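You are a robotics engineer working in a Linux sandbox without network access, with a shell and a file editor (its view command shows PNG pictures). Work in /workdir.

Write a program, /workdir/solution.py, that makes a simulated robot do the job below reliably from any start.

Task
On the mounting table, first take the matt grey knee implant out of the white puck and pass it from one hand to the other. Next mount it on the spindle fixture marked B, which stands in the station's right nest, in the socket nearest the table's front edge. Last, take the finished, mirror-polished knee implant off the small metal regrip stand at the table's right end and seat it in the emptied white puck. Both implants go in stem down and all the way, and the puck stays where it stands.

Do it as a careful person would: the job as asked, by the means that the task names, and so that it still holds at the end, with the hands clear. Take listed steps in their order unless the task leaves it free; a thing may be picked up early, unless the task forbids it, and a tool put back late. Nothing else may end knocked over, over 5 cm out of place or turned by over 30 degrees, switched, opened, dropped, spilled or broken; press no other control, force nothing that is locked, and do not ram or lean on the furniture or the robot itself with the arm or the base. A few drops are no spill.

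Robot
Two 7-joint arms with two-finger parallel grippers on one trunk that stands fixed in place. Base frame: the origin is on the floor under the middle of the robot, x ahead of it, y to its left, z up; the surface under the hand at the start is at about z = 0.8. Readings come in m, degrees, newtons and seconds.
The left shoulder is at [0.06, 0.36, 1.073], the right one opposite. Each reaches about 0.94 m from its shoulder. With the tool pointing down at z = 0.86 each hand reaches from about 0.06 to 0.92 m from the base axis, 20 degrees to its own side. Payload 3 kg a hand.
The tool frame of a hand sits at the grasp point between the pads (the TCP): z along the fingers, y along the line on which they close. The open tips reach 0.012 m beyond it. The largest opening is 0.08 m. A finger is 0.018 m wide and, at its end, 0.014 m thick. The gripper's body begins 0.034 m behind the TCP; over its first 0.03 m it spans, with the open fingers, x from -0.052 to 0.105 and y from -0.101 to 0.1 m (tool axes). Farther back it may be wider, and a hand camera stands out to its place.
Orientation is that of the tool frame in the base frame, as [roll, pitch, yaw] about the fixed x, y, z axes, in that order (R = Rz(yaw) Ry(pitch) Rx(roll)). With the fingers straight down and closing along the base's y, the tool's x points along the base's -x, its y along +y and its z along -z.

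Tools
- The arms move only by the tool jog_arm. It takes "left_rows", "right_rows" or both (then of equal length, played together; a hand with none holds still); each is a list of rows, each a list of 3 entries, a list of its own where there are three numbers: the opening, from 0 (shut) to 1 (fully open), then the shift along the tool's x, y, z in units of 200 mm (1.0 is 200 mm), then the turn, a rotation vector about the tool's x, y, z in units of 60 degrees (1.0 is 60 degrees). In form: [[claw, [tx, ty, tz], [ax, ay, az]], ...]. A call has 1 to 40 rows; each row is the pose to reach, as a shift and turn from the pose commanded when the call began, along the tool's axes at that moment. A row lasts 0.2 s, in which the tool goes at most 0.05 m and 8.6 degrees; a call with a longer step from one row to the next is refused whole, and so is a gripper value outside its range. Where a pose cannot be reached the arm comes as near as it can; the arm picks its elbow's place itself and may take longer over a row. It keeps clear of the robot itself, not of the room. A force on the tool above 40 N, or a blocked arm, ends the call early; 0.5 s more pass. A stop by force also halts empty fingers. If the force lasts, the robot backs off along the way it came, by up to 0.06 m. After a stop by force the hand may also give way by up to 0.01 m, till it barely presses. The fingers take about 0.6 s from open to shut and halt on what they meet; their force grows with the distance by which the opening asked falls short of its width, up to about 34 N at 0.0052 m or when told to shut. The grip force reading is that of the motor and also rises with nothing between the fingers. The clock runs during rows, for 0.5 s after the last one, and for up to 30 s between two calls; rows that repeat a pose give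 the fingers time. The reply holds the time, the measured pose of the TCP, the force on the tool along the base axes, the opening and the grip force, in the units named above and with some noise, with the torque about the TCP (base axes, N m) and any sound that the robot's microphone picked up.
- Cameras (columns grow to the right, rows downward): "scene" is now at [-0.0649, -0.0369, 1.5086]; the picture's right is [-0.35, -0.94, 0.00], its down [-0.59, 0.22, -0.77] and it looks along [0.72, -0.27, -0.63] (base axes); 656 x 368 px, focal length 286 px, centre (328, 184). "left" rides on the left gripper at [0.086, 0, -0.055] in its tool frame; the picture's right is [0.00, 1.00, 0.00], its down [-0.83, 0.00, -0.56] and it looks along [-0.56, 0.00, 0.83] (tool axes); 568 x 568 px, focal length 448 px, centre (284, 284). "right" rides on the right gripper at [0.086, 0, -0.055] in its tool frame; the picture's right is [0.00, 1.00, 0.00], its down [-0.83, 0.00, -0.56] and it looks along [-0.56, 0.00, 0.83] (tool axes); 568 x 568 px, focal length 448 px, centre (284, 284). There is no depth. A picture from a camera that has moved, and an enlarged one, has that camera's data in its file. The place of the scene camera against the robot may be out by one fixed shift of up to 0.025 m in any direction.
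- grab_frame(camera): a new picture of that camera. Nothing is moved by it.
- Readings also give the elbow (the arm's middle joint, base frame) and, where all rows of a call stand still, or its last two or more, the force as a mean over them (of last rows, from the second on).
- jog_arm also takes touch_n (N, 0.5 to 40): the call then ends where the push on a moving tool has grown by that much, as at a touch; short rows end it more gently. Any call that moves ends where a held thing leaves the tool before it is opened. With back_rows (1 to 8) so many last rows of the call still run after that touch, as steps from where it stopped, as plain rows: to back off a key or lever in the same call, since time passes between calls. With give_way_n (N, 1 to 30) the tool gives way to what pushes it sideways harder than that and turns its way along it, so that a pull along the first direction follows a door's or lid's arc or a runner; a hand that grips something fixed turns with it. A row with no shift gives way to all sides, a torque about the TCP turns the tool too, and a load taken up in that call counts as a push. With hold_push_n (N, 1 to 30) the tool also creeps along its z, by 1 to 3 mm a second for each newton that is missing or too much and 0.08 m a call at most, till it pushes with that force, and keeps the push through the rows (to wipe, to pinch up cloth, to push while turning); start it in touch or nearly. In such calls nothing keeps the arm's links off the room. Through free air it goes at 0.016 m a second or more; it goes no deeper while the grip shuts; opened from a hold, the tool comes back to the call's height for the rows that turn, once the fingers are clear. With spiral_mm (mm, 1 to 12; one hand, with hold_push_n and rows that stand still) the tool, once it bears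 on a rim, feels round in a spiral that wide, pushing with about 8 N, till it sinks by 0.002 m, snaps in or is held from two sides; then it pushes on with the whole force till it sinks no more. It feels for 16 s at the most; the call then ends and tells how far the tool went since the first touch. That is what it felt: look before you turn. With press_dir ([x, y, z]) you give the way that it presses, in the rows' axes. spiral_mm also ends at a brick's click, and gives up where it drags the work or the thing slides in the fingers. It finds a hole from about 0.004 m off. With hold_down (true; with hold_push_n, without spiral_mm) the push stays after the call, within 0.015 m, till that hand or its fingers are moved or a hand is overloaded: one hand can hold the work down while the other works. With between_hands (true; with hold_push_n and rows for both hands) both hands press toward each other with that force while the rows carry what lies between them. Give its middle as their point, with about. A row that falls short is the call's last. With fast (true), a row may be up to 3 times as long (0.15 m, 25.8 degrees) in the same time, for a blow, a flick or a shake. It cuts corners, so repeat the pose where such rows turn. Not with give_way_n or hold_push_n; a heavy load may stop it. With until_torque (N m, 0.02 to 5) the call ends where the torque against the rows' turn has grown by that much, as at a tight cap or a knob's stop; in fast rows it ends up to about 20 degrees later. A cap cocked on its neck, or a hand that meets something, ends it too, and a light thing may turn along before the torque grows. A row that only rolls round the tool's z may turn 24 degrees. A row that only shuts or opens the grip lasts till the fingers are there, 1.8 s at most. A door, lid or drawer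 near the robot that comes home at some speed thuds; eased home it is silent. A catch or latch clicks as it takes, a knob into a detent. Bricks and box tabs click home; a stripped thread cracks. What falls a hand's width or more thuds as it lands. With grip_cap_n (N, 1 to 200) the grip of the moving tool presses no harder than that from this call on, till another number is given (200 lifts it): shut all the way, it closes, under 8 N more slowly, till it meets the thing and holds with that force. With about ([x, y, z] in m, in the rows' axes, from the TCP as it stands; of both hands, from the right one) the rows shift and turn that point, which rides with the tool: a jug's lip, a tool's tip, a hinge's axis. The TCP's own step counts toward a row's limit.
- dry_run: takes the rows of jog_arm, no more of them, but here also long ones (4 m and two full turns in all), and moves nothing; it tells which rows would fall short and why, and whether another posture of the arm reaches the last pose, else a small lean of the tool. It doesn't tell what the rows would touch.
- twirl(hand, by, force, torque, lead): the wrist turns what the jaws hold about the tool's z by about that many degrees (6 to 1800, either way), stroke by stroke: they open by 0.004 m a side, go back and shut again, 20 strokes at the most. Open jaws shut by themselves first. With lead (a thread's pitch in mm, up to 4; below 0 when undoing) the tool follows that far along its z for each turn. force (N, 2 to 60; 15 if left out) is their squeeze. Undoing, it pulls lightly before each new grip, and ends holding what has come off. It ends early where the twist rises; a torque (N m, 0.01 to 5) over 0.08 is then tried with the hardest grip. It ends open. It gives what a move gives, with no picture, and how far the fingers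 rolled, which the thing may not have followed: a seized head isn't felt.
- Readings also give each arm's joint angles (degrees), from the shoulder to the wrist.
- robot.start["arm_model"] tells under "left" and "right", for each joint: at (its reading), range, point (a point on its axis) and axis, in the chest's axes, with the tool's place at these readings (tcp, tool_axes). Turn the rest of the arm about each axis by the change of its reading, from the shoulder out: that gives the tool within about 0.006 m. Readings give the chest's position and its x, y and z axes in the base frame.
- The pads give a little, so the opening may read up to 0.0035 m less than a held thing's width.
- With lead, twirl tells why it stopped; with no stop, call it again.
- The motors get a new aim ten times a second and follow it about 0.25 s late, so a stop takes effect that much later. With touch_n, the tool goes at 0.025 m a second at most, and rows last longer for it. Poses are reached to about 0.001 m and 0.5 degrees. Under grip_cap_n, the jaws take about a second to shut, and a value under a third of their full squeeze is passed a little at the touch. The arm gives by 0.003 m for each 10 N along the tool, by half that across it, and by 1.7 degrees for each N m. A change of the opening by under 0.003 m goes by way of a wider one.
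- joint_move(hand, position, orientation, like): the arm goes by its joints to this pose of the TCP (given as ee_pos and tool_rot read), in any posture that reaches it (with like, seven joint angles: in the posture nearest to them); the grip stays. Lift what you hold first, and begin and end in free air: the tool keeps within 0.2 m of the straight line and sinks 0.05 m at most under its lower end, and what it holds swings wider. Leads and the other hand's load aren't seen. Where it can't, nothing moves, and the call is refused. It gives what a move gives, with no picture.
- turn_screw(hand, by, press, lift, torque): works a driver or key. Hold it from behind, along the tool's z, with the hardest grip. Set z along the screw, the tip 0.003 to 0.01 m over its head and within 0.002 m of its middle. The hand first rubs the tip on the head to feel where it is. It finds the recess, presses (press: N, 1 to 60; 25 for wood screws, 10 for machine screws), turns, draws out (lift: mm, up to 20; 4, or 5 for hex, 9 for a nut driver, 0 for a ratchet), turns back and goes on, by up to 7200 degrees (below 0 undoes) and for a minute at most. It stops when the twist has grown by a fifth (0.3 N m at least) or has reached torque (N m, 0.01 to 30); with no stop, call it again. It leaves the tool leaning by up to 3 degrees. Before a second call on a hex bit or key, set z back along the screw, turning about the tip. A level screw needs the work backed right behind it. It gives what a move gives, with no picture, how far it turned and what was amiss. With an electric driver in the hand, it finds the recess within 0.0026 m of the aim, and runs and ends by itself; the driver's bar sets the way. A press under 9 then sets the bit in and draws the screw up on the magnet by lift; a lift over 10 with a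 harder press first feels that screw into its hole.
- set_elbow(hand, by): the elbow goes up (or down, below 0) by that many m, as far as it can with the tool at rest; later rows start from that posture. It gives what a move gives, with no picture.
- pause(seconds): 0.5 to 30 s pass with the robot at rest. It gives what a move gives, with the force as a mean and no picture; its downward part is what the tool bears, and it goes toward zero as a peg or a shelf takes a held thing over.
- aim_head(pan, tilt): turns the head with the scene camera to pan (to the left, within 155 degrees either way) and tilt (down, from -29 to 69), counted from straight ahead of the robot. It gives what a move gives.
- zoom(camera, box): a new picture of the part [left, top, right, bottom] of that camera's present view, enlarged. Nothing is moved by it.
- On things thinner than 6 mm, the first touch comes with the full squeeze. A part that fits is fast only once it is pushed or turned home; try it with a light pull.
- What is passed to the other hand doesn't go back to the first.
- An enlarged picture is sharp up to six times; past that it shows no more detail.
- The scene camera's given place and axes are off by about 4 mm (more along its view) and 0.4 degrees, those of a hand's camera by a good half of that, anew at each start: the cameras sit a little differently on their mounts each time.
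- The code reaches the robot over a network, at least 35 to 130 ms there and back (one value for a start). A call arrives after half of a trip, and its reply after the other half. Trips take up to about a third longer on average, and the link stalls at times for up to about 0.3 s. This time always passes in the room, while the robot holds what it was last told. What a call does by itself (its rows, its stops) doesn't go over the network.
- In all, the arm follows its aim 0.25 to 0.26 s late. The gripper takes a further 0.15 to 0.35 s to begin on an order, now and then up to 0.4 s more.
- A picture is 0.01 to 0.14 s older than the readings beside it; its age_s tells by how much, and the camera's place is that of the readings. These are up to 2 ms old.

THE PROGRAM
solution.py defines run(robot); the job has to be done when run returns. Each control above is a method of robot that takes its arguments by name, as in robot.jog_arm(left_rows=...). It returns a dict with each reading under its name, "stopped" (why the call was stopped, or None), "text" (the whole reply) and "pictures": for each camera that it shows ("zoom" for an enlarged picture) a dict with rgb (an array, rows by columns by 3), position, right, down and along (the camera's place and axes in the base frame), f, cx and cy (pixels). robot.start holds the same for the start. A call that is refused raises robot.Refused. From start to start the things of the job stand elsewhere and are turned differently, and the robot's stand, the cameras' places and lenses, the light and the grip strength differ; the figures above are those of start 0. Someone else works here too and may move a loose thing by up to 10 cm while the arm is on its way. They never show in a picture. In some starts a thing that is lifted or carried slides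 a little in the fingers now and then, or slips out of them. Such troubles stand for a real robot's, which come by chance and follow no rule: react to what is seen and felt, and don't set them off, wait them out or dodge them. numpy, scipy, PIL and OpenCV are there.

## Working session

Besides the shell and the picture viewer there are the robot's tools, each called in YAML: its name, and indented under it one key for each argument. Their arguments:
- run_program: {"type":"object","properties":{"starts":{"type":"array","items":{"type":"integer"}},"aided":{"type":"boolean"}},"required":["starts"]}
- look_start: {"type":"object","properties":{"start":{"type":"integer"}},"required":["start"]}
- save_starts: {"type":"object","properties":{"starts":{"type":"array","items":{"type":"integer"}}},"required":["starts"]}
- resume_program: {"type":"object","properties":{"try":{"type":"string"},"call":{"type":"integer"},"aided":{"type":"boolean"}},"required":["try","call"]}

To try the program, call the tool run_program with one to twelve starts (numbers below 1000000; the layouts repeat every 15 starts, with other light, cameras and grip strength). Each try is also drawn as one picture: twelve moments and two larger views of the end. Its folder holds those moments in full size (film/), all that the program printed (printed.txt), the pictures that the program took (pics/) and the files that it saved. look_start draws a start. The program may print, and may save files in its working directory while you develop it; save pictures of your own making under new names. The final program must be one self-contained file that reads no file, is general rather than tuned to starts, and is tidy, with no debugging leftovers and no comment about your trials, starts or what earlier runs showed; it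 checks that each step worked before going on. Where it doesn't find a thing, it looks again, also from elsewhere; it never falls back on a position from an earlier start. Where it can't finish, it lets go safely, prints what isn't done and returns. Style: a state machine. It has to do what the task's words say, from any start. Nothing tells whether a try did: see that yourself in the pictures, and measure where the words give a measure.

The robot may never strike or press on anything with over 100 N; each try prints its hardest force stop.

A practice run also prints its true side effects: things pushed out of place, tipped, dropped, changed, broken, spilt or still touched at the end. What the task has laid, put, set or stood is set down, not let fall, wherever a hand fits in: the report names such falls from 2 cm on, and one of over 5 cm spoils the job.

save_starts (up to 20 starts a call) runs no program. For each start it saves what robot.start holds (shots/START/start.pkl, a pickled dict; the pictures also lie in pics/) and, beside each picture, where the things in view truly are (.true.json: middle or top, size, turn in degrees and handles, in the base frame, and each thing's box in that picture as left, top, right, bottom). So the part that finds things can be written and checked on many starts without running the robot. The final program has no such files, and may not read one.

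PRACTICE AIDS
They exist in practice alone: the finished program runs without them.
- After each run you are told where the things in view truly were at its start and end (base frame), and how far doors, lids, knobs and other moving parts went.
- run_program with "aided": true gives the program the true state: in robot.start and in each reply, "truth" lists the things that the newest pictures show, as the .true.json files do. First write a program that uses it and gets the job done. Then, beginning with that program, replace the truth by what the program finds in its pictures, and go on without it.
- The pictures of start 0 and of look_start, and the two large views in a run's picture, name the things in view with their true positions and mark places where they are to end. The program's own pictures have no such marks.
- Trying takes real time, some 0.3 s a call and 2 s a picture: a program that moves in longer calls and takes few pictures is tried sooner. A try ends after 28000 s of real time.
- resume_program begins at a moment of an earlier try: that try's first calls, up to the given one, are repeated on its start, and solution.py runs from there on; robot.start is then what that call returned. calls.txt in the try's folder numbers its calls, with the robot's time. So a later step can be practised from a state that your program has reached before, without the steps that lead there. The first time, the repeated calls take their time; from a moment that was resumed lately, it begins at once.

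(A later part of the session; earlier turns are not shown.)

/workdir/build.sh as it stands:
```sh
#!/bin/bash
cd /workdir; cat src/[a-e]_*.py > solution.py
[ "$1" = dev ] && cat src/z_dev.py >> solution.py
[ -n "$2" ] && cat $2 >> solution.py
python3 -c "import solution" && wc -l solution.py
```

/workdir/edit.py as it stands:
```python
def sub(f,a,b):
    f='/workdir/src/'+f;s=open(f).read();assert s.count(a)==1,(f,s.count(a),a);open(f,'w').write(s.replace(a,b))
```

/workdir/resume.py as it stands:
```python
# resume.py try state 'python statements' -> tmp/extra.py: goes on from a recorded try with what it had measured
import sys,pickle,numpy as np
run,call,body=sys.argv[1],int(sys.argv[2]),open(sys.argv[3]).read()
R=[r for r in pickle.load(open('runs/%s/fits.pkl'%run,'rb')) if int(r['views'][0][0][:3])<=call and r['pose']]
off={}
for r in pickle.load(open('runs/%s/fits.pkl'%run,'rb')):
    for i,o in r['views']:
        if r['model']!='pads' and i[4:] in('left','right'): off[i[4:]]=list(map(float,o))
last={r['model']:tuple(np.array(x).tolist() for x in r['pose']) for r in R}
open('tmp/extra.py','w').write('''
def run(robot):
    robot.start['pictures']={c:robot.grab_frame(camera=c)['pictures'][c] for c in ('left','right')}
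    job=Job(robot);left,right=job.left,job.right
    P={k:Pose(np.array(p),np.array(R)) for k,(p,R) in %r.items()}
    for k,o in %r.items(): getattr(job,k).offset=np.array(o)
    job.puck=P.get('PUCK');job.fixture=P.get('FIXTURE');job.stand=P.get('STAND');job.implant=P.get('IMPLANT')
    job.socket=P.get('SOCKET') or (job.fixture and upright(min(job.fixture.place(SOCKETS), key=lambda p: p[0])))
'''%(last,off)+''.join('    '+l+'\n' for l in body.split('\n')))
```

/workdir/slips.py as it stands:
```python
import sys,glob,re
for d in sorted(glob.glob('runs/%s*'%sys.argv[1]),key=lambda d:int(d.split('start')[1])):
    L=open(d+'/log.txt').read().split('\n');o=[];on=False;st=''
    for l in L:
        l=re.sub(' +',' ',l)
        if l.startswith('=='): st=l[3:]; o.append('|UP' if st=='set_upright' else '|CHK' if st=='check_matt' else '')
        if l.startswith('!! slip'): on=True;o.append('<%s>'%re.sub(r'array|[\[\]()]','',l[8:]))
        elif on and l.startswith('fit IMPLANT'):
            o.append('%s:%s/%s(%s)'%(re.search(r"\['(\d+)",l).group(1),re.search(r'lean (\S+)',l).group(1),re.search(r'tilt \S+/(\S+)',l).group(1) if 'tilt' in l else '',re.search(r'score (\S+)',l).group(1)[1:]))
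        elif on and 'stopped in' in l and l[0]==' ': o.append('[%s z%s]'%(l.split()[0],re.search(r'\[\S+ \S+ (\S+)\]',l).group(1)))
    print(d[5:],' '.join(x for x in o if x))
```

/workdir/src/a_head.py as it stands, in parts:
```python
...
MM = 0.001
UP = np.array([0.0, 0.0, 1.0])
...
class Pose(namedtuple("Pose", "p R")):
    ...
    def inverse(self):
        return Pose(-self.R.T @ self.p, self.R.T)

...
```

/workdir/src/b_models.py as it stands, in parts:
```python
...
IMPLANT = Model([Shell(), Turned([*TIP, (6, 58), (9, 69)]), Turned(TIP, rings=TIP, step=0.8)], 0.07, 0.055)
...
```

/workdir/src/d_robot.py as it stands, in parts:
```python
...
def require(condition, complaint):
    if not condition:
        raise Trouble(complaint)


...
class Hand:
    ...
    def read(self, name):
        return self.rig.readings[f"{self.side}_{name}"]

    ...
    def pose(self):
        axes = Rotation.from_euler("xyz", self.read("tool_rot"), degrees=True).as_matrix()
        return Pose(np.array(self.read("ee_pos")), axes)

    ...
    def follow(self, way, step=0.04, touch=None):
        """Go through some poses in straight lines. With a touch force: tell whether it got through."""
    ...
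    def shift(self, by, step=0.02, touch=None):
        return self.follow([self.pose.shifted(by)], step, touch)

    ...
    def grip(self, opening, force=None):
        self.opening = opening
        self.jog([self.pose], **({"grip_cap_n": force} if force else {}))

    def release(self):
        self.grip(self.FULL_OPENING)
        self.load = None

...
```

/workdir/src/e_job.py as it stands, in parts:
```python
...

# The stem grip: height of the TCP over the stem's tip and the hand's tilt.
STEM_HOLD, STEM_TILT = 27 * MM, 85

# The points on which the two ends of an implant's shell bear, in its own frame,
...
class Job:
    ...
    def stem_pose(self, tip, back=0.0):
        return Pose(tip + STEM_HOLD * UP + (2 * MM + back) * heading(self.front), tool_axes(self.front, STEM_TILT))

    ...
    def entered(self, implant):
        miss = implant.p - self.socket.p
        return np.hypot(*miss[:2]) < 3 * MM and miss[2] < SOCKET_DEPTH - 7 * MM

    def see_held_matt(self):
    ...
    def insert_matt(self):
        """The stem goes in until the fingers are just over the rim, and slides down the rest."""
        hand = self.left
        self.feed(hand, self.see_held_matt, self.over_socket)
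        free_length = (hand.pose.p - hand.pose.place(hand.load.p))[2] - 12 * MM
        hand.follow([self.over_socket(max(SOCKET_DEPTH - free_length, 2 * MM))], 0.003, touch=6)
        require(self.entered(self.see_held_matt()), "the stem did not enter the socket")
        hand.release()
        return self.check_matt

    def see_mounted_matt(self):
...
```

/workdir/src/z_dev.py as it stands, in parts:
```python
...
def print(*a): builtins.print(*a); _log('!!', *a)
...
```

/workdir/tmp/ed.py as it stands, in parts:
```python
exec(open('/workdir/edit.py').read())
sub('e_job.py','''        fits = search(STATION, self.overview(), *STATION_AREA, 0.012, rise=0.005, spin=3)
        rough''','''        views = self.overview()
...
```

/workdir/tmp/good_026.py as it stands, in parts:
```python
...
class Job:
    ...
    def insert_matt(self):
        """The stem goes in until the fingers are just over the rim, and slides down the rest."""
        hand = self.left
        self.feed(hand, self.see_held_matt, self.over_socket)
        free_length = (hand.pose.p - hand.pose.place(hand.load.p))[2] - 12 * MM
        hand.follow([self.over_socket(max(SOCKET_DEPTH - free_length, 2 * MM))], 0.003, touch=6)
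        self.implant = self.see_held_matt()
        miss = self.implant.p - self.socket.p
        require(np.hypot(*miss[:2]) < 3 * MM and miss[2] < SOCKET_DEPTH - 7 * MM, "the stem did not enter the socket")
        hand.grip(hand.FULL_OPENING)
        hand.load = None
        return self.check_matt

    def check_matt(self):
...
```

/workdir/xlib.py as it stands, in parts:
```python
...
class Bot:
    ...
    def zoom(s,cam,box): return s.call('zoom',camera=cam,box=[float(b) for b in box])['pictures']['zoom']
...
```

```bash
cd /workdir && sed -n '/^fit IMPLANT \[.078_left/,$p' runs/071_start3/log.txt | sed -E 's/q \[[^]]*\]//' | cut -c1-170 | head -16;  sed -n '/^fit IMPLANT \[.097_left/,$p' runs/071_start1/log.txt | sed -E 's/q \[[^]]*\]//' | cut -c1-170 | head -12; python3 - <<'E'
import cv2,glob,numpy as np
def im(s,n):
    fs=sorted(glob.glob('runs/071_start%d/pics/*zoom.png'%s))
    L=[l for l in open('runs/071_start%d/log.txt'%s) if l.startswith('fit IMPLANT') and '_zoom' in l]
    i=[k for k,l in enumerate(L) if "['%03d_left"%n in l][0]
    return cv2.resize(cv2.imread(fs[i+2]),(400,400),interpolation=cv2.INTER_AREA)[::-1,::-1]
ims=[im(*a) for a in [(3,70),(3,78),(3,85),(3,89),(1,74),(1,82),(1,101),(1,105)]]
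cv2.imwrite('tmp/o.png',np.vstack([np.hstack(ims[:4]),np.hstack(ims[4:])]))
E
```

```text
fit IMPLANT ['078_left', '079_zoom'] score 0.41 p [ 787.9   -8.3 1071.5] yaw -70.3 lean 5.7 ERR [-0.3  0.1 -0.7] yaw -1.3 tilt 5.7/6 moved [6.1 6.7 0.2] n/f 0.09 0.41 0.2
fit SOCKET ['078_left', '079_zoom'] score 0.44 p [ 794.3   -9.6 1029.7] yaw 0.0 lean 0.0 ERR [-0.7  0.4 -0.3] yaw 0.0 tilt 0.0/0 moved [ 0.   0.2 -0.5] n/f 0.44 0.44
== insert_matt
   80 t168 jog left 4 [0.7859, -0.0081, 1.0878] g11.4 F [-0.4, -0.1, -2.6]   
fit IMPLANT ['081_left', '082_zoom'] score 0.43 p [ 794.5   -9.8 1061.7] yaw -69.6 lean 0.2 ERR [-0.5  0.3 -0.3] yaw -0.6 tilt 0.2/0 moved [ 0.3 -0.2  0.1] n/f 0.43 0.44 
fit SOCKET ['081_left', '082_zoom'] score 0.44 p [ 794.3  -10.1 1030. ] yaw 0.0 lean 0.0 ERR [-0.7 -0.1 -0. ] yaw 0.0 tilt 0.0/0 moved [-0.  -0.4  0.2] n/f 0.44 0.44
   83 t176 jog left 24 [0.7864, -0.0091, 1.078] g11.4 F [1.0, -0.8, -2.1]   
   84 t178 jog left 6 [0.7852, -0.0081, 1.0679] g11.4 F [-0.4, -0.1, -2.6]   
fit IMPLANT ['085_left', '086_zoom'] score 0.48 p [ 793.9   -9.3 1042.1] yaw -69.6 lean 0.5 ERR [-0.2  0.4 -0.9] yaw -0.6 tilt 0.5/0 moved [-0.3  0.2  0.3] n/f 0.48 0.48 
fit SOCKET ['085_left', '086_zoom'] score 0.46 p [ 794.3  -10.  1030. ] yaw 0.0 lean 0.0 ERR [-0.7  0.   0. ] yaw 0.0 tilt 0.0/0 moved [0.  0.1 0.1] n/f 0.46 0.46
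   87 t182 jog left 1 [0.7845, -0.0079, 1.0686] g79.5 F [-0.1, 0.2, -1.0]   
== check_matt
   88 t184 jog left 7 [0.723, 0.002, 1.0666] g79.6 F [-0.2, 0.2, -0.5]   
fit IMPLANT ['089_left', '090_zoom'] score 0.11 p [ 797.2   -6.9 1031.9] yaw -42.3 lean 3.2 ERR [ -2.   16.2 -16.2] yaw 18.7 tilt 3.2/21 moved [-1.8  3.7  1.8] n/f 0.07 0
!! check_matt: the matt implant is not seen where it was expected
== check_matt
fit IMPLANT ['097_left', '098_zoom'] score 0.37 p [ 794.2   -9.8 1062.3] yaw -69.8 lean 0.6 ERR [-1.   0.8  0.3] yaw 0.2 tilt 0.6/0 moved [-0.1  0.   0.1] n/f 0.37 0.38 0
fit SOCKET ['097_left', '098_zoom'] score 0.46 p [ 794.1   -9.9 1030. ] yaw 0.0 lean 0.0 ERR [-0.9  0.1  0. ] yaw 0.0 tilt 0.0/0 moved [-0. -0.  0.] n/f 0.46 0.46
   99 t248 jog left 25 [0.7875, -0.0089, 1.0765] g11.4 F [0.0, 0.0, -2.5]   
   100 t250 jog left 5 [0.7874, -0.009, 1.0682] g11.4 F [0.0, 0.0, -3.3]   
fit IMPLANT ['101_left', '102_zoom'] score 0.42 p [ 794.8   -8.8 1042. ] yaw -70.0 lean 0.5 ERR [-0.6  1.1 -1. ] yaw 0.0 tilt 0.5/0 moved [-0.5  0.7 -0.4] n/f 0.42 0.42 0
fit SOCKET ['101_left', '102_zoom'] score 0.41 p [ 793.8  -10.2 1030.2] yaw 0.0 lean 0.0 ERR [-1.2 -0.2  0.2] yaw 0.0 tilt 0.0/0 moved [-0.3 -0.2  0.2] n/f 0.41 0.41
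   103 t254 jog left 1 [0.7869, -0.0098, 1.0674] g79.8 F [-0.8, -0.5, -3.1]   
== check_matt
   104 t256 jog left 7 [0.7241, 0.0031, 1.0677] g79.7 F [-0.9, 0.0, 0.1]   
fit IMPLANT ['105_left', '106_zoom'] score 0.13 p [ 797.7   -4.7 1032.3] yaw -40.1 lean 2.2 ERR [-37.3  48.8  38.3] yaw 161.9 tilt 2.2/168 moved [-3.8  5.5  2.1] n/f 0.05
!! check_matt: the matt implant is not seen where it was expected
== check_matt
```

View /workdir/tmp/o.png

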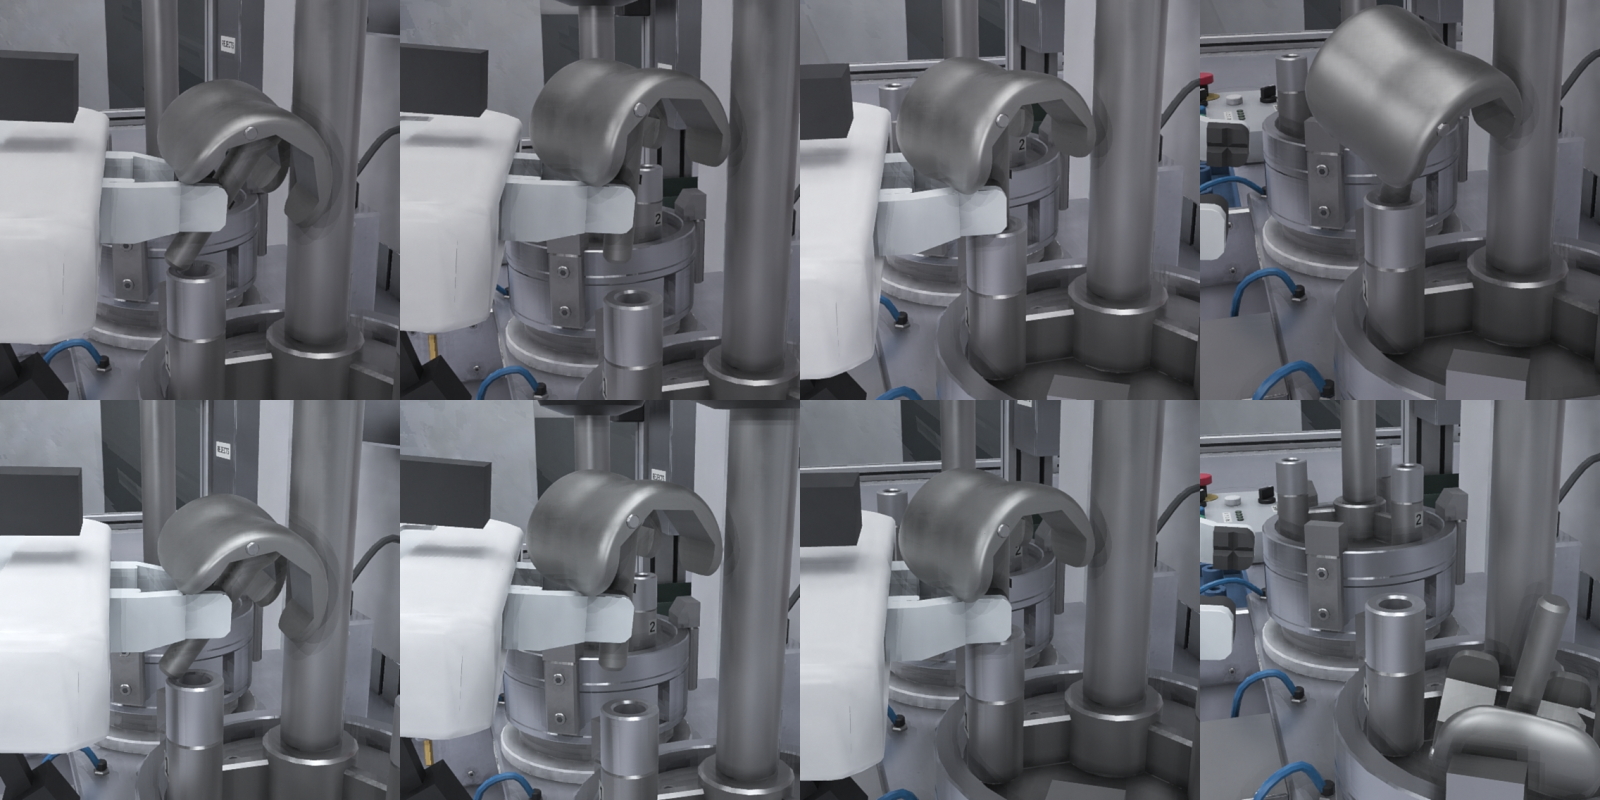

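```bash
cd /workdir && cat > tmp/body_rel.py <<'E'
left.opening=0.0
left.load=left.pose.inverse()@job.implant
def tr(tag):
    r=job.rig.call('grab_frame',camera='left');t=[t for t in r.get('truth',[]) if 'matt' in t['name']][0]
    print(tag,t['yaw'],t['tilt'],((np.array(t['centre'])-job.socket.p)*1000).round(1),left.gap,left.read('wrist_force'))
tr('start')
left.grip(0.032);tr('open')
print(left.shift(-0.016*UP,0.002,touch=5));tr('down')
left.release();tr('wide')
left.follow([job.stem_pose(job.socket.p + 0.01 * UP, back=0.07)], 0.015);tr('back')
E
python3 resume.py 071_start3 86 tmp/body_rel.py; ./build.sh dev tmp/extra.py
```

```text
1233 solution.py
```

resume_program:
  try: "071_start3"
  call: 86
  aided: true

```text
start 3: the program ran to its end; ended at 186 s after 11 calls; force stops 0; side effects: none; picture: runs/072_start3/film.png
truly, at the start (base frame, m): matt knee implant middle [0.447, -0.3, 0.859], turned -90.0 degrees; fixture B socket 1 top [0.795, -0.01, 1.03], turned -110.0 degrees; polished knee implant middle [0.645, -0.65, 1.029], turned -30.0 degrees; white puck socket top [0.447, -0.3, 0.82], turned -90.0 degrees
truly, at the end (base frame, m): matt knee implant middle [0.794, -0.011, 1.069], turned -61.0 degrees; fixture B socket 1 top [0.795, -0.01, 1.03], turned -110.0 degrees; white puck socket top [0.447, -0.3, 0.82], turned -90.0 degrees; right turning nest middle [0.85, -0.01, 0.959], turned to 0.0 degrees (shut 0.0, open 360.0); spindle fixture middle [0.85, -0.01, 1.19], turned -90.0 degrees; catch tray middle [0.612, -0.02, 0.807], turned -90.0 degrees; left turning nest middle [0.85, 0.31, 0.959], turned to 0.0 degrees (shut 0.0, open 360.0); spindle fixture middle [0.85, 0.31, 1.19], turned -90.0 degrees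; catch tray middle [0.612, 0.3, 0.807], turned -90.0 degrees
truly, parts that move: right turning nest turns from 0 (shut) to 360 (open) degrees: -0 at the start, -0 to -0 on the way, 0 at the end; left turning nest turns from 0 (shut) to 360 (open) degrees: 0 at the start, 0 to 0 on the way, 0 at the end; middle table drawer slides from 0 (shut) to 380 (open) mm: 0 at the start, 0 to 0 on the way, 0 at the end; right table drawer slides from 0 (shut) to 380 (open) mm: 0 at the start, 0 to 0 on the way, 0 at the end
start -69.0 0 [-0.3 -0.  52. ] 0.0115 [-0.1, 0.3, -3.7]
open -63.0 4 [ 0.7 -3.  51. ] 0.0319 [1.9, 2.0, -2.5]
True
down -61.0 0 [-0.3 -1.  39. ] 0.0324 [0.2, -0.2, 0.1]
wide -61.0 0 [-0.3 -1.  39. ] 0.08 [-0.5, 0.3, -0.6]
back -61.0 0 [-0.3 -1.  39. ] 0.08 [1.2, 0.1, -0.1]
```

```bash
cd /workdir && python3 resume.py 071_start1 102 tmp/body_rel.py; ./build.sh dev tmp/extra.py
```

```text
1233 solution.py
```

resume_program:
  try: "071_start1"
  call: 102
  aided: true

```text
start 1: the program ran to its end; ended at 254 s after 11 calls; force stops 1, the hardest at 40 N; side effects: catch tray right was pushed out of place; picture: runs/073_start1/film.png
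truly, at the start (base frame, m): matt knee implant middle [0.465, -0.3, 0.859], turned -90.0 degrees; fixture B socket 1 top [0.795, -0.01, 1.03], turned -110.0 degrees; polished knee implant middle [0.645, -0.65, 1.029], turned -30.0 degrees; white puck socket top [0.465, -0.3, 0.82], turned -90.0 degrees
truly, at the end (base frame, m): matt knee implant middle [0.708, -0.099, 0.826], turned -164.0 degrees; fixture B socket 1 top [0.795, -0.01, 1.03], turned -110.0 degrees; white puck socket top [0.465, -0.3, 0.82], turned -90.0 degrees; right turning nest middle [0.85, -0.01, 0.959], turned to -0.1 degrees (shut 0.0, open 360.0); spindle fixture middle [0.85, -0.01, 1.19], turned -90.0 degrees; catch tray middle [0.517, -0.04, 0.807], turned -55.0 degrees; left turning nest middle [0.85, 0.31, 0.959], turned to 0.0 degrees (shut 0.0, open 360.0); spindle fixture middle [0.85, 0.31, 1.19], turned -90.0 degrees; catch tray middle [0.63, 0.3, 0.807], turned -90.0 degrees
truly, parts that move: right turning nest turns from 0 (shut) to 360 (open) degrees: -0 at the start, -0.1 to -0 on the way, -0.1 at the end; left turning nest turns from 0 (shut) to 360 (open) degrees: 0 at the start, 0 to 0 on the way, 0 at the end; middle table drawer slides from 0 (shut) to 380 (open) mm: 0 at the start, 0 to 0 on the way, 0 at the end; right table drawer slides from 0 (shut) to 380 (open) mm: 0 at the start, 0 to 0 on the way, 0 at the end
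start -101.0 57 [-41.8  10.2  16.8] 0.0117 [0.3, 0.3, -1.4]
open -99.0 46 [-41.8  10.2   9.8] 0.0319 [-0.4, 0.2, -1.9]
False
down -99.0 35 [-40.8   8.2  -7.2] 0.033 [-1.4, 0.2, 0.7]
wide -164.0 78 [ -86.8  -88.8 -203.2] 0.0801 [0.4, -0.6, 0.7]
back -164.0 75 [ -85.8  -88.8 -204.2] 0.0801 [0.3, 0.1, -0.3]
```

```bash
cd /workdir && python3 - <<'E'
from edit import sub
sub('e_job.py','''        """The stem goes in until the fingers are just over the rim, and slides down the rest."""
''','''        """The stem goes in until the fingers are just over the rim; opened round it, they lower the shell the rest."""
''')
sub('e_job.py','''        require(self.entered(self.see_held_matt()), "the stem did not enter the socket")
        hand.release()
        return self.check_matt
''','''        implant = self.see_held_matt()
        require(self.entered(implant), "the stem did not enter the socket")
        hand.grip(ROUND_SOCKET)
        hand.shift((self.socket.p[2] - implant.p[2] - 3 * MM) * UP, 0.002, touch=5)
        hand.release()
        return self.check_matt
''')
sub('e_job.py','''# The stem grip: height of the TCP over the stem's tip and the hand's tilt.
STEM_HOLD, STEM_TILT = 27 * MM, 85
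''','''# The stem grip: height of the TCP over the stem's tip, the hand's tilt, and the opening that passes a socket.
STEM_HOLD, STEM_TILT, ROUND_SOCKET = 27 * MM, 85, 31 * MM
''')
s=open('tmp/inject2.py').read()
s+="MODES=[[('see_held_matt',2,'short')],[('see_held_matt',2,'long')],[('clear_right',1,'short'),('see_held_matt',2,'short')]]\n"
open('tmp/inject2.py','w').write(s)
E
./build.sh dev tmp/inject2.py
```

```text
1248 solution.py
```

run_program:
  starts: [0,1,2,3,6,7,8,10]
  aided: true

```text
start 0: the program ran to its end; ended at 283 s after 132 calls; force stops 0; side effects: none; picture: runs/074_start0/film.png
truly, at the start (base frame, m): matt knee implant middle [0.53, -0.3, 0.859], turned -90.0 degrees; fixture B socket 1 top [0.845, -0.01, 1.03], turned -110.0 degrees; polished knee implant middle [0.695, -0.65, 1.029], turned -30.0 degrees; white puck socket top [0.53, -0.3, 0.82], turned -90.0 degrees; spindle fixture middle [0.9, -0.01, 1.19], turned -90.0 degrees
truly, at the end (base frame, m): matt knee implant middle [0.846, -0.01, 1.069], turned -98.0 degrees; fixture B socket 1 top [0.845, -0.01, 1.03], turned -110.0 degrees; white puck socket top [0.53, -0.3, 0.82], turned -90.0 degrees; spindle fixture middle [0.9, -0.01, 1.19], turned -90.0 degrees; catch tray middle [0.695, -0.02, 0.807], turned -90.0 degrees; right turning nest middle [0.9, -0.01, 0.959], turned to 0.0 degrees (shut 0.0, open 360.0); catch tray middle [0.695, 0.3, 0.807], turned -90.0 degrees; left turning nest middle [0.9, 0.31, 0.959], turned to 0.0 degrees (shut 0.0, open 360.0); spindle fixture middle [0.9, 0.31, 1.19], turned -90.0 degrees; middle table drawer middle [0.62, 0.257, 0.665], slid to 0.0 (shut 0.0, open 0.38)
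truly, parts that move: right turning nest turns from 0 (shut) to 360 (open) degrees: -0 at the start, -0 to 0.1 on the way, 0 at the end; left turning nest turns from 0 (shut) to 360 (open) degrees: 0 at the start, 0 to 0 on the way, 0 at the end; middle table drawer slides from 0 (shut) to 380 (open) mm: 0 at the start, 0 to 0 on the way, 0 at the end; right table drawer slides from 0 (shut) to 380 (open) mm: 0 at the start, 0 to 0 on the way, 0 at the end
insert_matt: the matt implant has tipped over in the fingers
bring_matt: the matt implant has tipped over in the fingers
bring_matt: the matt implant has tipped over in the fingers
bring_matt: the matt implant has tipped over in the fingers
Not done: seating the polished implant in the puck

start 1: the program ran to its end; ended at 166 s after 77 calls; force stops 0; side effects: none; picture: runs/074_start1/film.png
truly, at the start (base frame, m): matt knee implant middle [0.465, -0.3, 0.859], turned -90.0 degrees; fixture B socket 1 top [0.795, -0.01, 1.03], turned -110.0 degrees; polished knee implant middle [0.645, -0.65, 1.029], turned -30.0 degrees; white puck socket top [0.465, -0.3, 0.82], turned -90.0 degrees
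truly, at the end (base frame, m): matt knee implant middle [0.794, -0.01, 1.069], turned -99.0 degrees; fixture B socket 1 top [0.795, -0.01, 1.03], turned -110.0 degrees; white puck socket top [0.465, -0.3, 0.82], turned -90.0 degrees; spindle fixture middle [0.85, -0.01, 1.19], turned -90.0 degrees; catch tray middle [0.63, -0.02, 0.807], turned -90.0 degrees; right turning nest middle [0.85, -0.01, 0.959], turned to -0.0 degrees (shut 0.0, open 360.0); catch tray middle [0.63, 0.3, 0.807], turned -90.0 degrees; left turning nest middle [0.85, 0.31, 0.959], turned to 0.0 degrees (shut 0.0, open 360.0); spindle fixture middle [0.85, 0.31, 1.19], turned -90.0 degrees; middle table drawer middle [0.57, 0.257, 0.665], slid to 0.0 (shut 0.0, open 0.38)
truly, parts that move: right turning nest turns from 0 (shut) to 360 (open) degrees: -0 at the start, -0 to -0 on the way, -0 at the end; left turning nest turns from 0 (shut) to 360 (open) degrees: 0 at the start, 0 to 0 on the way, 0 at the end; middle table drawer slides from 0 (shut) to 380 (open) mm: 0 at the start, 0 to 0 on the way, 0 at the end; right table drawer slides from 0 (shut) to 380 (open) mm: 0 at the start, 0 to 0 on the way, 0 at the end
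insert_matt: the matt implant has tipped over in the fingers
Not done: seating the polished implant in the puck

start 2: the program ran to its end; ended at 155 s after 77 calls; force stops 0; side effects: none; picture: runs/074_start2/film.png
truly, at the start (base frame, m): matt knee implant middle [0.578, -0.3, 0.859], turned -90.0 degrees; fixture B socket 1 top [0.795, -0.01, 1.03], turned -110.0 degrees; polished knee implant middle [0.645, -0.65, 1.029], turned -30.0 degrees; white puck socket top [0.578, -0.3, 0.82], turned -90.0 degrees
truly, at the end (base frame, m): matt knee implant middle [0.794, -0.011, 1.069], turned -52.0 degrees; fixture B socket 1 top [0.795, -0.01, 1.03], turned -110.0 degrees; white puck socket top [0.578, -0.3, 0.82], turned -90.0 degrees; spindle fixture middle [0.85, -0.01, 1.19], turned -90.0 degrees; right turning nest middle [0.85, -0.01, 0.959], turned to 0.0 degrees (shut 0.0, open 360.0); catch tray middle [0.743, -0.02, 0.807], turned -90.0 degrees; catch tray middle [0.743, 0.3, 0.807], turned -90.0 degrees; left turning nest middle [0.85, 0.31, 0.959], turned to 0.0 degrees (shut 0.0, open 360.0); spindle fixture middle [0.85, 0.31, 1.19], turned -90.0 degrees; carrier puck middle [0.578, -0.3, 0.823], turned -90.0 degrees; middle table drawer middle [0.57, 0.257, 0.665], slid to 0.0 (shut 0.0, open 0.38)
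truly, parts that move: right turning nest turns from 0 (shut) to 360 (open) degrees: -0 at the start, -0 to -0 on the way, 0 at the end; left turning nest turns from 0 (shut) to 360 (open) degrees: 0 at the start, 0 to 0 on the way, 0 at the end; middle table drawer slides from 0 (shut) to 380 (open) mm: 0 at the start, 0 to 0 on the way, 0 at the end; right table drawer slides from 0 (shut) to 380 (open) mm: 0 at the start, 0 to 0 on the way, 0 at the end
insert_matt: the matt implant has tipped over in the fingers
Not done: seating the polished implant in the puck

start 3: the program ran to its end; ended at 186 s after 81 calls; force stops 0; side effects: none; picture: runs/074_start3/film.png
truly, at the start (base frame, m): matt knee implant middle [0.447, -0.3, 0.859], turned -90.0 degrees; fixture B socket 1 top [0.795, -0.01, 1.03], turned -110.0 degrees; polished knee implant middle [0.645, -0.65, 1.029], turned -30.0 degrees; white puck socket top [0.447, -0.3, 0.82], turned -90.0 degrees
truly, at the end (base frame, m): matt knee implant middle [0.707, -0.259, 0.837], turned 15.0 degrees; fixture B socket 1 top [0.795, -0.01, 1.03], turned -110.0 degrees; polished knee implant middle [0.645, -0.65, 1.029], turned -30.0 degrees; white puck socket top [0.448, -0.3, 0.82], turned -90.0 degrees; catch tray middle [0.612, -0.019, 0.807], turned -90.0 degrees; right turning nest middle [0.85, -0.01, 0.959], turned to 0.0 degrees (shut 0.0, open 360.0); spindle fixture middle [0.85, -0.01, 1.19], turned -90.0 degrees; left turning nest middle [0.85, 0.31, 0.959], turned to 0.0 degrees (shut 0.0, open 360.0); spindle fixture middle [0.85, 0.31, 1.19], turned -90.0 degrees; middle table drawer middle [0.57, 0.257, 0.665], slid to 0.0 (shut 0.0, open 0.38)
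truly, parts that move: right turning nest turns from 0 (shut) to 360 (open) degrees: -0 at the start, -0 to -0 on the way, 0 at the end; left turning nest turns from 0 (shut) to 360 (open) degrees: 0 at the start, 0 to 0 on the way, 0 at the end; middle table drawer slides from 0 (shut) to 380 (open) mm: 0 at the start, 0 to 0 on the way, 0 at the end; right table drawer slides from 0 (shut) to 380 (open) mm: 0 at the start, 0 to 0 on the way, 0 at the end
insert_matt: the matt implant has tipped over in the fingers
bring_matt: the matt implant is not seen where it was expected
bring_matt: the matt implant is not seen where it was expected
bring_matt: the matt implant is not seen where it was expected
bring_matt: the matt implant is not seen where it was expected
give_up: the left hand was stopped: stopped in row 7 (left hand): the held thing left the tool; the commanded pose is now the measured one
Not done: mounting the matt implant on fixture B; seating the polished implant in the puck

start 6: the program ran to its end; ended at 222 s after 109 calls; force stops 0; side effects: none; picture: runs/074_start6/film.png
truly, at the start (base frame, m): matt knee implant middle [0.552, -0.25, 0.859], turned -90.0 degrees; fixture B socket 1 top [0.745, 0.04, 1.03], turned -110.0 degrees; polished knee implant middle [0.595, -0.6, 1.029], turned -30.0 degrees; white puck socket top [0.552, -0.25, 0.82], turned -90.0 degrees; spindle fixture middle [0.8, 0.04, 1.19], turned -90.0 degrees
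truly, at the end (base frame, m): matt knee implant middle [0.745, 0.039, 1.069], turned -89.0 degrees; fixture B socket 1 top [0.745, 0.04, 1.03], turned -110.0 degrees; white puck socket top [0.552, -0.25, 0.82], turned -90.0 degrees; spindle fixture middle [0.8, 0.04, 1.19], turned -90.0 degrees; right turning nest middle [0.8, 0.04, 0.959], turned to 0.0 degrees (shut 0.0, open 360.0); catch tray middle [0.717, 0.03, 0.807], turned -90.0 degrees; left turning nest middle [0.8, 0.36, 0.959], turned to 0.0 degrees (shut 0.0, open 360.0); carrier puck middle [0.552, -0.25, 0.823], turned -90.0 degrees; catch tray middle [0.717, 0.35, 0.807], turned -90.0 degrees; spindle fixture middle [0.8, 0.36, 1.19], turned -90.0 degrees; middle table drawer middle [0.52, 0.307, 0.665], slid to 0.0 (shut 0.0, open 0.38)
truly, parts that move: right turning nest turns from 0 (shut) to 360 (open) degrees: -0 at the start, -0 to -0 on the way, 0 at the end; left turning nest turns from 0 (shut) to 360 (open) degrees: 0 at the start, 0 to 0 on the way, 0 at the end; middle table drawer slides from 0 (shut) to 380 (open) mm: 0 at the start, 0 to 0 on the way, 0 at the end; right table drawer slides from 0 (shut) to 380 (open) mm: 0 at the start, 0 to 0 on the way, 0 at the end
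bring_matt: the matt implant has tipped over in the fingers
insert_matt: the matt implant has tipped over in the fingers
Not done: seating the polished implant in the puck

start 7: the program ran to its end; ended at 206 s after 101 calls; force stops 0; side effects: none; picture: runs/074_start7/film.png
truly, at the start (base frame, m): matt knee implant middle [0.536, -0.25, 0.859], turned -90.0 degrees; fixture B socket 1 top [0.845, 0.04, 1.03], turned -110.0 degrees; polished knee implant middle [0.695, -0.6, 1.029], turned -30.0 degrees; white puck socket top [0.536, -0.25, 0.82], turned -90.0 degrees; spindle fixture middle [0.9, 0.04, 1.19], turned -90.0 degrees; right turning nest middle [0.9, 0.04, 0.959], turned to -0.0 degrees (shut 0.0, open 360.0)
truly, at the end (base frame, m): matt knee implant middle [0.844, 0.039, 1.069], turned -77.0 degrees; fixture B socket 1 top [0.845, 0.04, 1.03], turned -110.0 degrees; white puck socket top [0.536, -0.25, 0.82], turned -90.0 degrees; spindle fixture middle [0.9, 0.04, 1.19], turned -90.0 degrees; catch tray middle [0.701, 0.03, 0.807], turned -90.0 degrees; right turning nest middle [0.9, 0.04, 0.959], turned to 0.1 degrees (shut 0.0, open 360.0); catch tray middle [0.701, 0.35, 0.807], turned -90.0 degrees; left turning nest middle [0.9, 0.36, 0.959], turned to 0.0 degrees (shut 0.0, open 360.0); spindle fixture middle [0.9, 0.36, 1.19], turned -90.0 degrees; middle table drawer middle [0.62, 0.307, 0.665], slid to 0.0 (shut 0.0, open 0.38); carrier puck middle [0.536, -0.25, 0.823], turned -90.0 degrees
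truly, parts that move: right turning nest turns from 0 (shut) to 360 (open) degrees: -0 at the start, -0 to 0.1 on the way, 0.1 at the end; left turning nest turns from 0 (shut) to 360 (open) degrees: 0 at the start, 0 to 0 on the way, 0 at the end; middle table drawer slides from 0 (shut) to 380 (open) mm: 0 at the start, 0 to 0 on the way, 0 at the end; right table drawer slides from 0 (shut) to 380 (open) mm: 0 at the start, 0 to 0 on the way, 0 at the end
bring_matt: the matt implant has tipped over in the fingers
bring_matt: the matt implant has tipped over in the fingers
insert_matt: the matt implant has tipped over in the fingers
Not done: seating the polished implant in the puck

start 8: the program ran to its end; ended at 177 s after 89 calls; force stops 0; side effects: none; picture: runs/074_start8/film.png
truly, at the start (base frame, m): matt knee implant middle [0.428, -0.35, 0.859], turned -90.0 degrees; fixture B socket 1 top [0.745, -0.06, 1.03], turned -110.0 degrees; polished knee implant middle [0.595, -0.7, 1.029], turned -30.0 degrees; white puck socket top [0.428, -0.35, 0.82], turned -90.0 degrees; spindle fixture middle [0.8, -0.06, 1.19], turned -90.0 degrees
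truly, at the end (base frame, m): matt knee implant middle [0.745, -0.06, 1.069], turned -105.0 degrees; fixture B socket 1 top [0.745, -0.06, 1.03], turned -110.0 degrees; polished knee implant middle [0.595, -0.7, 1.029], turned -30.0 degrees; white puck socket top [0.428, -0.35, 0.82], turned -90.0 degrees; spindle fixture middle [0.8, -0.06, 1.19], turned -90.0 degrees; catch tray middle [0.593, -0.07, 0.807], turned -90.0 degrees; right turning nest middle [0.8, -0.06, 0.959], turned to 0.1 degrees (shut 0.0, open 360.0); catch tray middle [0.593, 0.25, 0.807], turned -90.0 degrees; left turning nest middle [0.8, 0.26, 0.959], turned to 0.0 degrees (shut 0.0, open 360.0); spindle fixture middle [0.8, 0.26, 1.19], turned -90.0 degrees; middle table drawer middle [0.52, 0.207, 0.665], slid to 0.0 (shut 0.0, open 0.38)
truly, parts that move: right turning nest turns from 0 (shut) to 360 (open) degrees: -0 at the start, -0 to 0.1 on the way, 0.1 at the end; left turning nest turns from 0 (shut) to 360 (open) degrees: 0 at the start, 0 to 0 on the way, 0 at the end; middle table drawer slides from 0 (shut) to 380 (open) mm: 0 at the start, 0 to 0 on the way, 0 at the end; right table drawer slides from 0 (shut) to 380 (open) mm: 0 at the start, 0 to 0 on the way, 0 at the end
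insert_matt: the matt implant has tipped over in the fingers
Not done: seating the polished implant in the puck

start 10: the program ran to its end; ended at 175 s after 87 calls; force stops 0; side effects: none; picture: runs/074_start10/film.png
truly, at the start (base frame, m): matt knee implant middle [0.593, -0.25, 0.859], turned -90.0 degrees; fixture B socket 1 top [0.795, 0.04, 1.03], turned -110.0 degrees; polished knee implant middle [0.645, -0.6, 1.029], turned -30.0 degrees; white puck socket top [0.593, -0.25, 0.82], turned -90.0 degrees; spindle fixture middle [0.85, 0.04, 1.19], turned -90.0 degrees; right turning nest middle [0.85, 0.04, 0.959], turned to -0.0 degrees (shut 0.0, open 360.0)
truly, at the end (base frame, m): matt knee implant middle [0.794, 0.039, 1.069], turned -75.0 degrees; fixture B socket 1 top [0.795, 0.04, 1.03], turned -110.0 degrees; white puck socket top [0.593, -0.25, 0.82], turned -90.0 degrees; spindle fixture middle [0.85, 0.04, 1.19], turned -90.0 degrees; right turning nest middle [0.85, 0.04, 0.959], turned to 0.0 degrees (shut 0.0, open 360.0); catch tray middle [0.758, 0.03, 0.807], turned -90.0 degrees; left turning nest middle [0.85, 0.36, 0.959], turned to 0.0 degrees (shut 0.0, open 360.0); catch tray middle [0.758, 0.35, 0.807], turned -90.0 degrees; carrier puck middle [0.593, -0.25, 0.823], turned -90.0 degrees; spindle fixture middle [0.85, 0.36, 1.19], turned -90.0 degrees; middle table drawer middle [0.57, 0.307, 0.665], slid to 0.0 (shut 0.0, open 0.38)
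truly, parts that move: right turning nest turns from 0 (shut) to 360 (open) degrees: -0 at the start, -0 to -0 on the way, 0 at the end; left turning nest turns from 0 (shut) to 360 (open) degrees: 0 at the start, 0 to 0 on the way, 0 at the end; middle table drawer slides from 0 (shut) to 380 (open) mm: 0 at the start, 0 to 0 on the way, 0 at the end; right table drawer slides from 0 (shut) to 380 (open) mm: 0 at the start, 0 to 0 on the way, 0 at the end
bring_matt: the matt implant has tipped over in the fingers
insert_matt: the matt implant has tipped over in the fingers
Not done: seating the polished implant in the puck
```

```bash
cd /workdir && python3 slips.py 074
```

```text
074_start0 <short -99.0, 96, 10.9, -0.4, 5.3 0.0104> [54 z1.083] 056:95.9/96(.50) |UP [61 z1.0943] 064:97.3/97(.51) |UP [67 z1.0959] [69 z1.0944] 072:97.7/98(.51) |UP [75 z1.095] [77 z1.0933] 080:94.5/95(.52) |UP 089:4.1/4(.49) 092:0.1/1(.47) [94 z1.0804] 096:0.5/1(.49) [98 z1.0832] 100:0.4/1(.47) [102 z1.0832] 104:0.4/0(.46) [106 z1.0834] 108:0.4/0(.45) [110 z1.0808] 112:0.4/1(.47) 116:0.9/0(.46) |CHK 122:5.3/5(.47) [126 z1.0788] 130:0.3/0(.50)
074_start1 <short -99.0, 74,  8.9, -0.1, 3.  0.0116> [53 z1.0751] 054:74.1/74(.41) |UP 062:1.0/1(.45) 065:1.0/0(.50) 069:0.9/1(.46) |CHK 075:0.2/0(.48)
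074_start2 <short -85.0, 35, -4.2, 0.3, 13.8 0.0115> [52 z1.0877] 054:33.8/34(.44) |UP [57 z1.0616] 062:3.1/5(.31) 065:2.2/2(.42) 069:0.4/0(.43) |CHK 075:0.4/0(.55)
074_start3 <long -82.0, 33, -6.2, 0. , 15.9 0.0109> [52 z1.0863] 054:33.5/34(.43) |UP 062:6.9/0(.19) 065:15.8/1(.17) 068:16.1/0(.18) 071:15.8/0(.19) [77 z0.9341]
074_start6 |UP <short -92.0, 33, -3. , -0.3, 12.8 0.0115> [60 z1.0881] 062:33.8/33(.42) |UP 070:6.0/5(.38) 073:1.0/1(.47) [75 z1.0796] 077:0.9/0(.48) [79 z1.0818] 081:3.2/4(.44) [83 z1.0837] 085:2.7/2(.46) [87 z1.0838] 089:2.0/2(.45) [91 z1.0833] 093:2.7/2(.45) [95 z1.0839] 097:2.1/2(.43) 101:2.4/2(.47) |CHK 107:0.3/0(.49)
074_start7 <short -93.0, 67,  8.9, 0. , -9.5 0.0114> 049:66.7/66(.44) |UP [54 z1.0659] 057:39.2/39(.46) |UP 065:5.7/5(.45) 068:0.6/0(.53) <short -87.0, 33, -1.2, 0. , 6.8 0.0115> [72 z1.0897] 074:33.1/33(.36) |UP 082:5.2/5(.48) 085:0.5/0(.43) [87 z1.0816] 089:0.3/1(.45) 093:0.9/1(.43) |CHK 099:0.2/0(.48)
074_start8 <short -105.0, 94, 10.8, 0.1, 4.5 0.0104> [51 z1.087] 053:95.2/95(.51) |UP [56 z1.095] 062:3.1/2(.49) 065:1.1/1(.47) [67 z1.0834] 069:1.0/0(.50) 073:0.8/1(.54) |CHK 079:2.8/3(.52) [83 z1.0788] 087:0.1/0(.54)
074_start10 <short -92.0, 67,  9.4, 0. , -9.6 0.0121> 047:67.2/67(.38) |UP 055:5.2/5(.46) 058:1.0/1(.55) <short -85.0, 35, -1.5, -0.4, 9.6 0.0116> [62 z1.0895] 064:35.1/35(.38) |UP 072:3.9/4(.45) 075:0.5/0(.44) 079:1.0/1(.41) |CHK 085:0.1/0(.46)
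```

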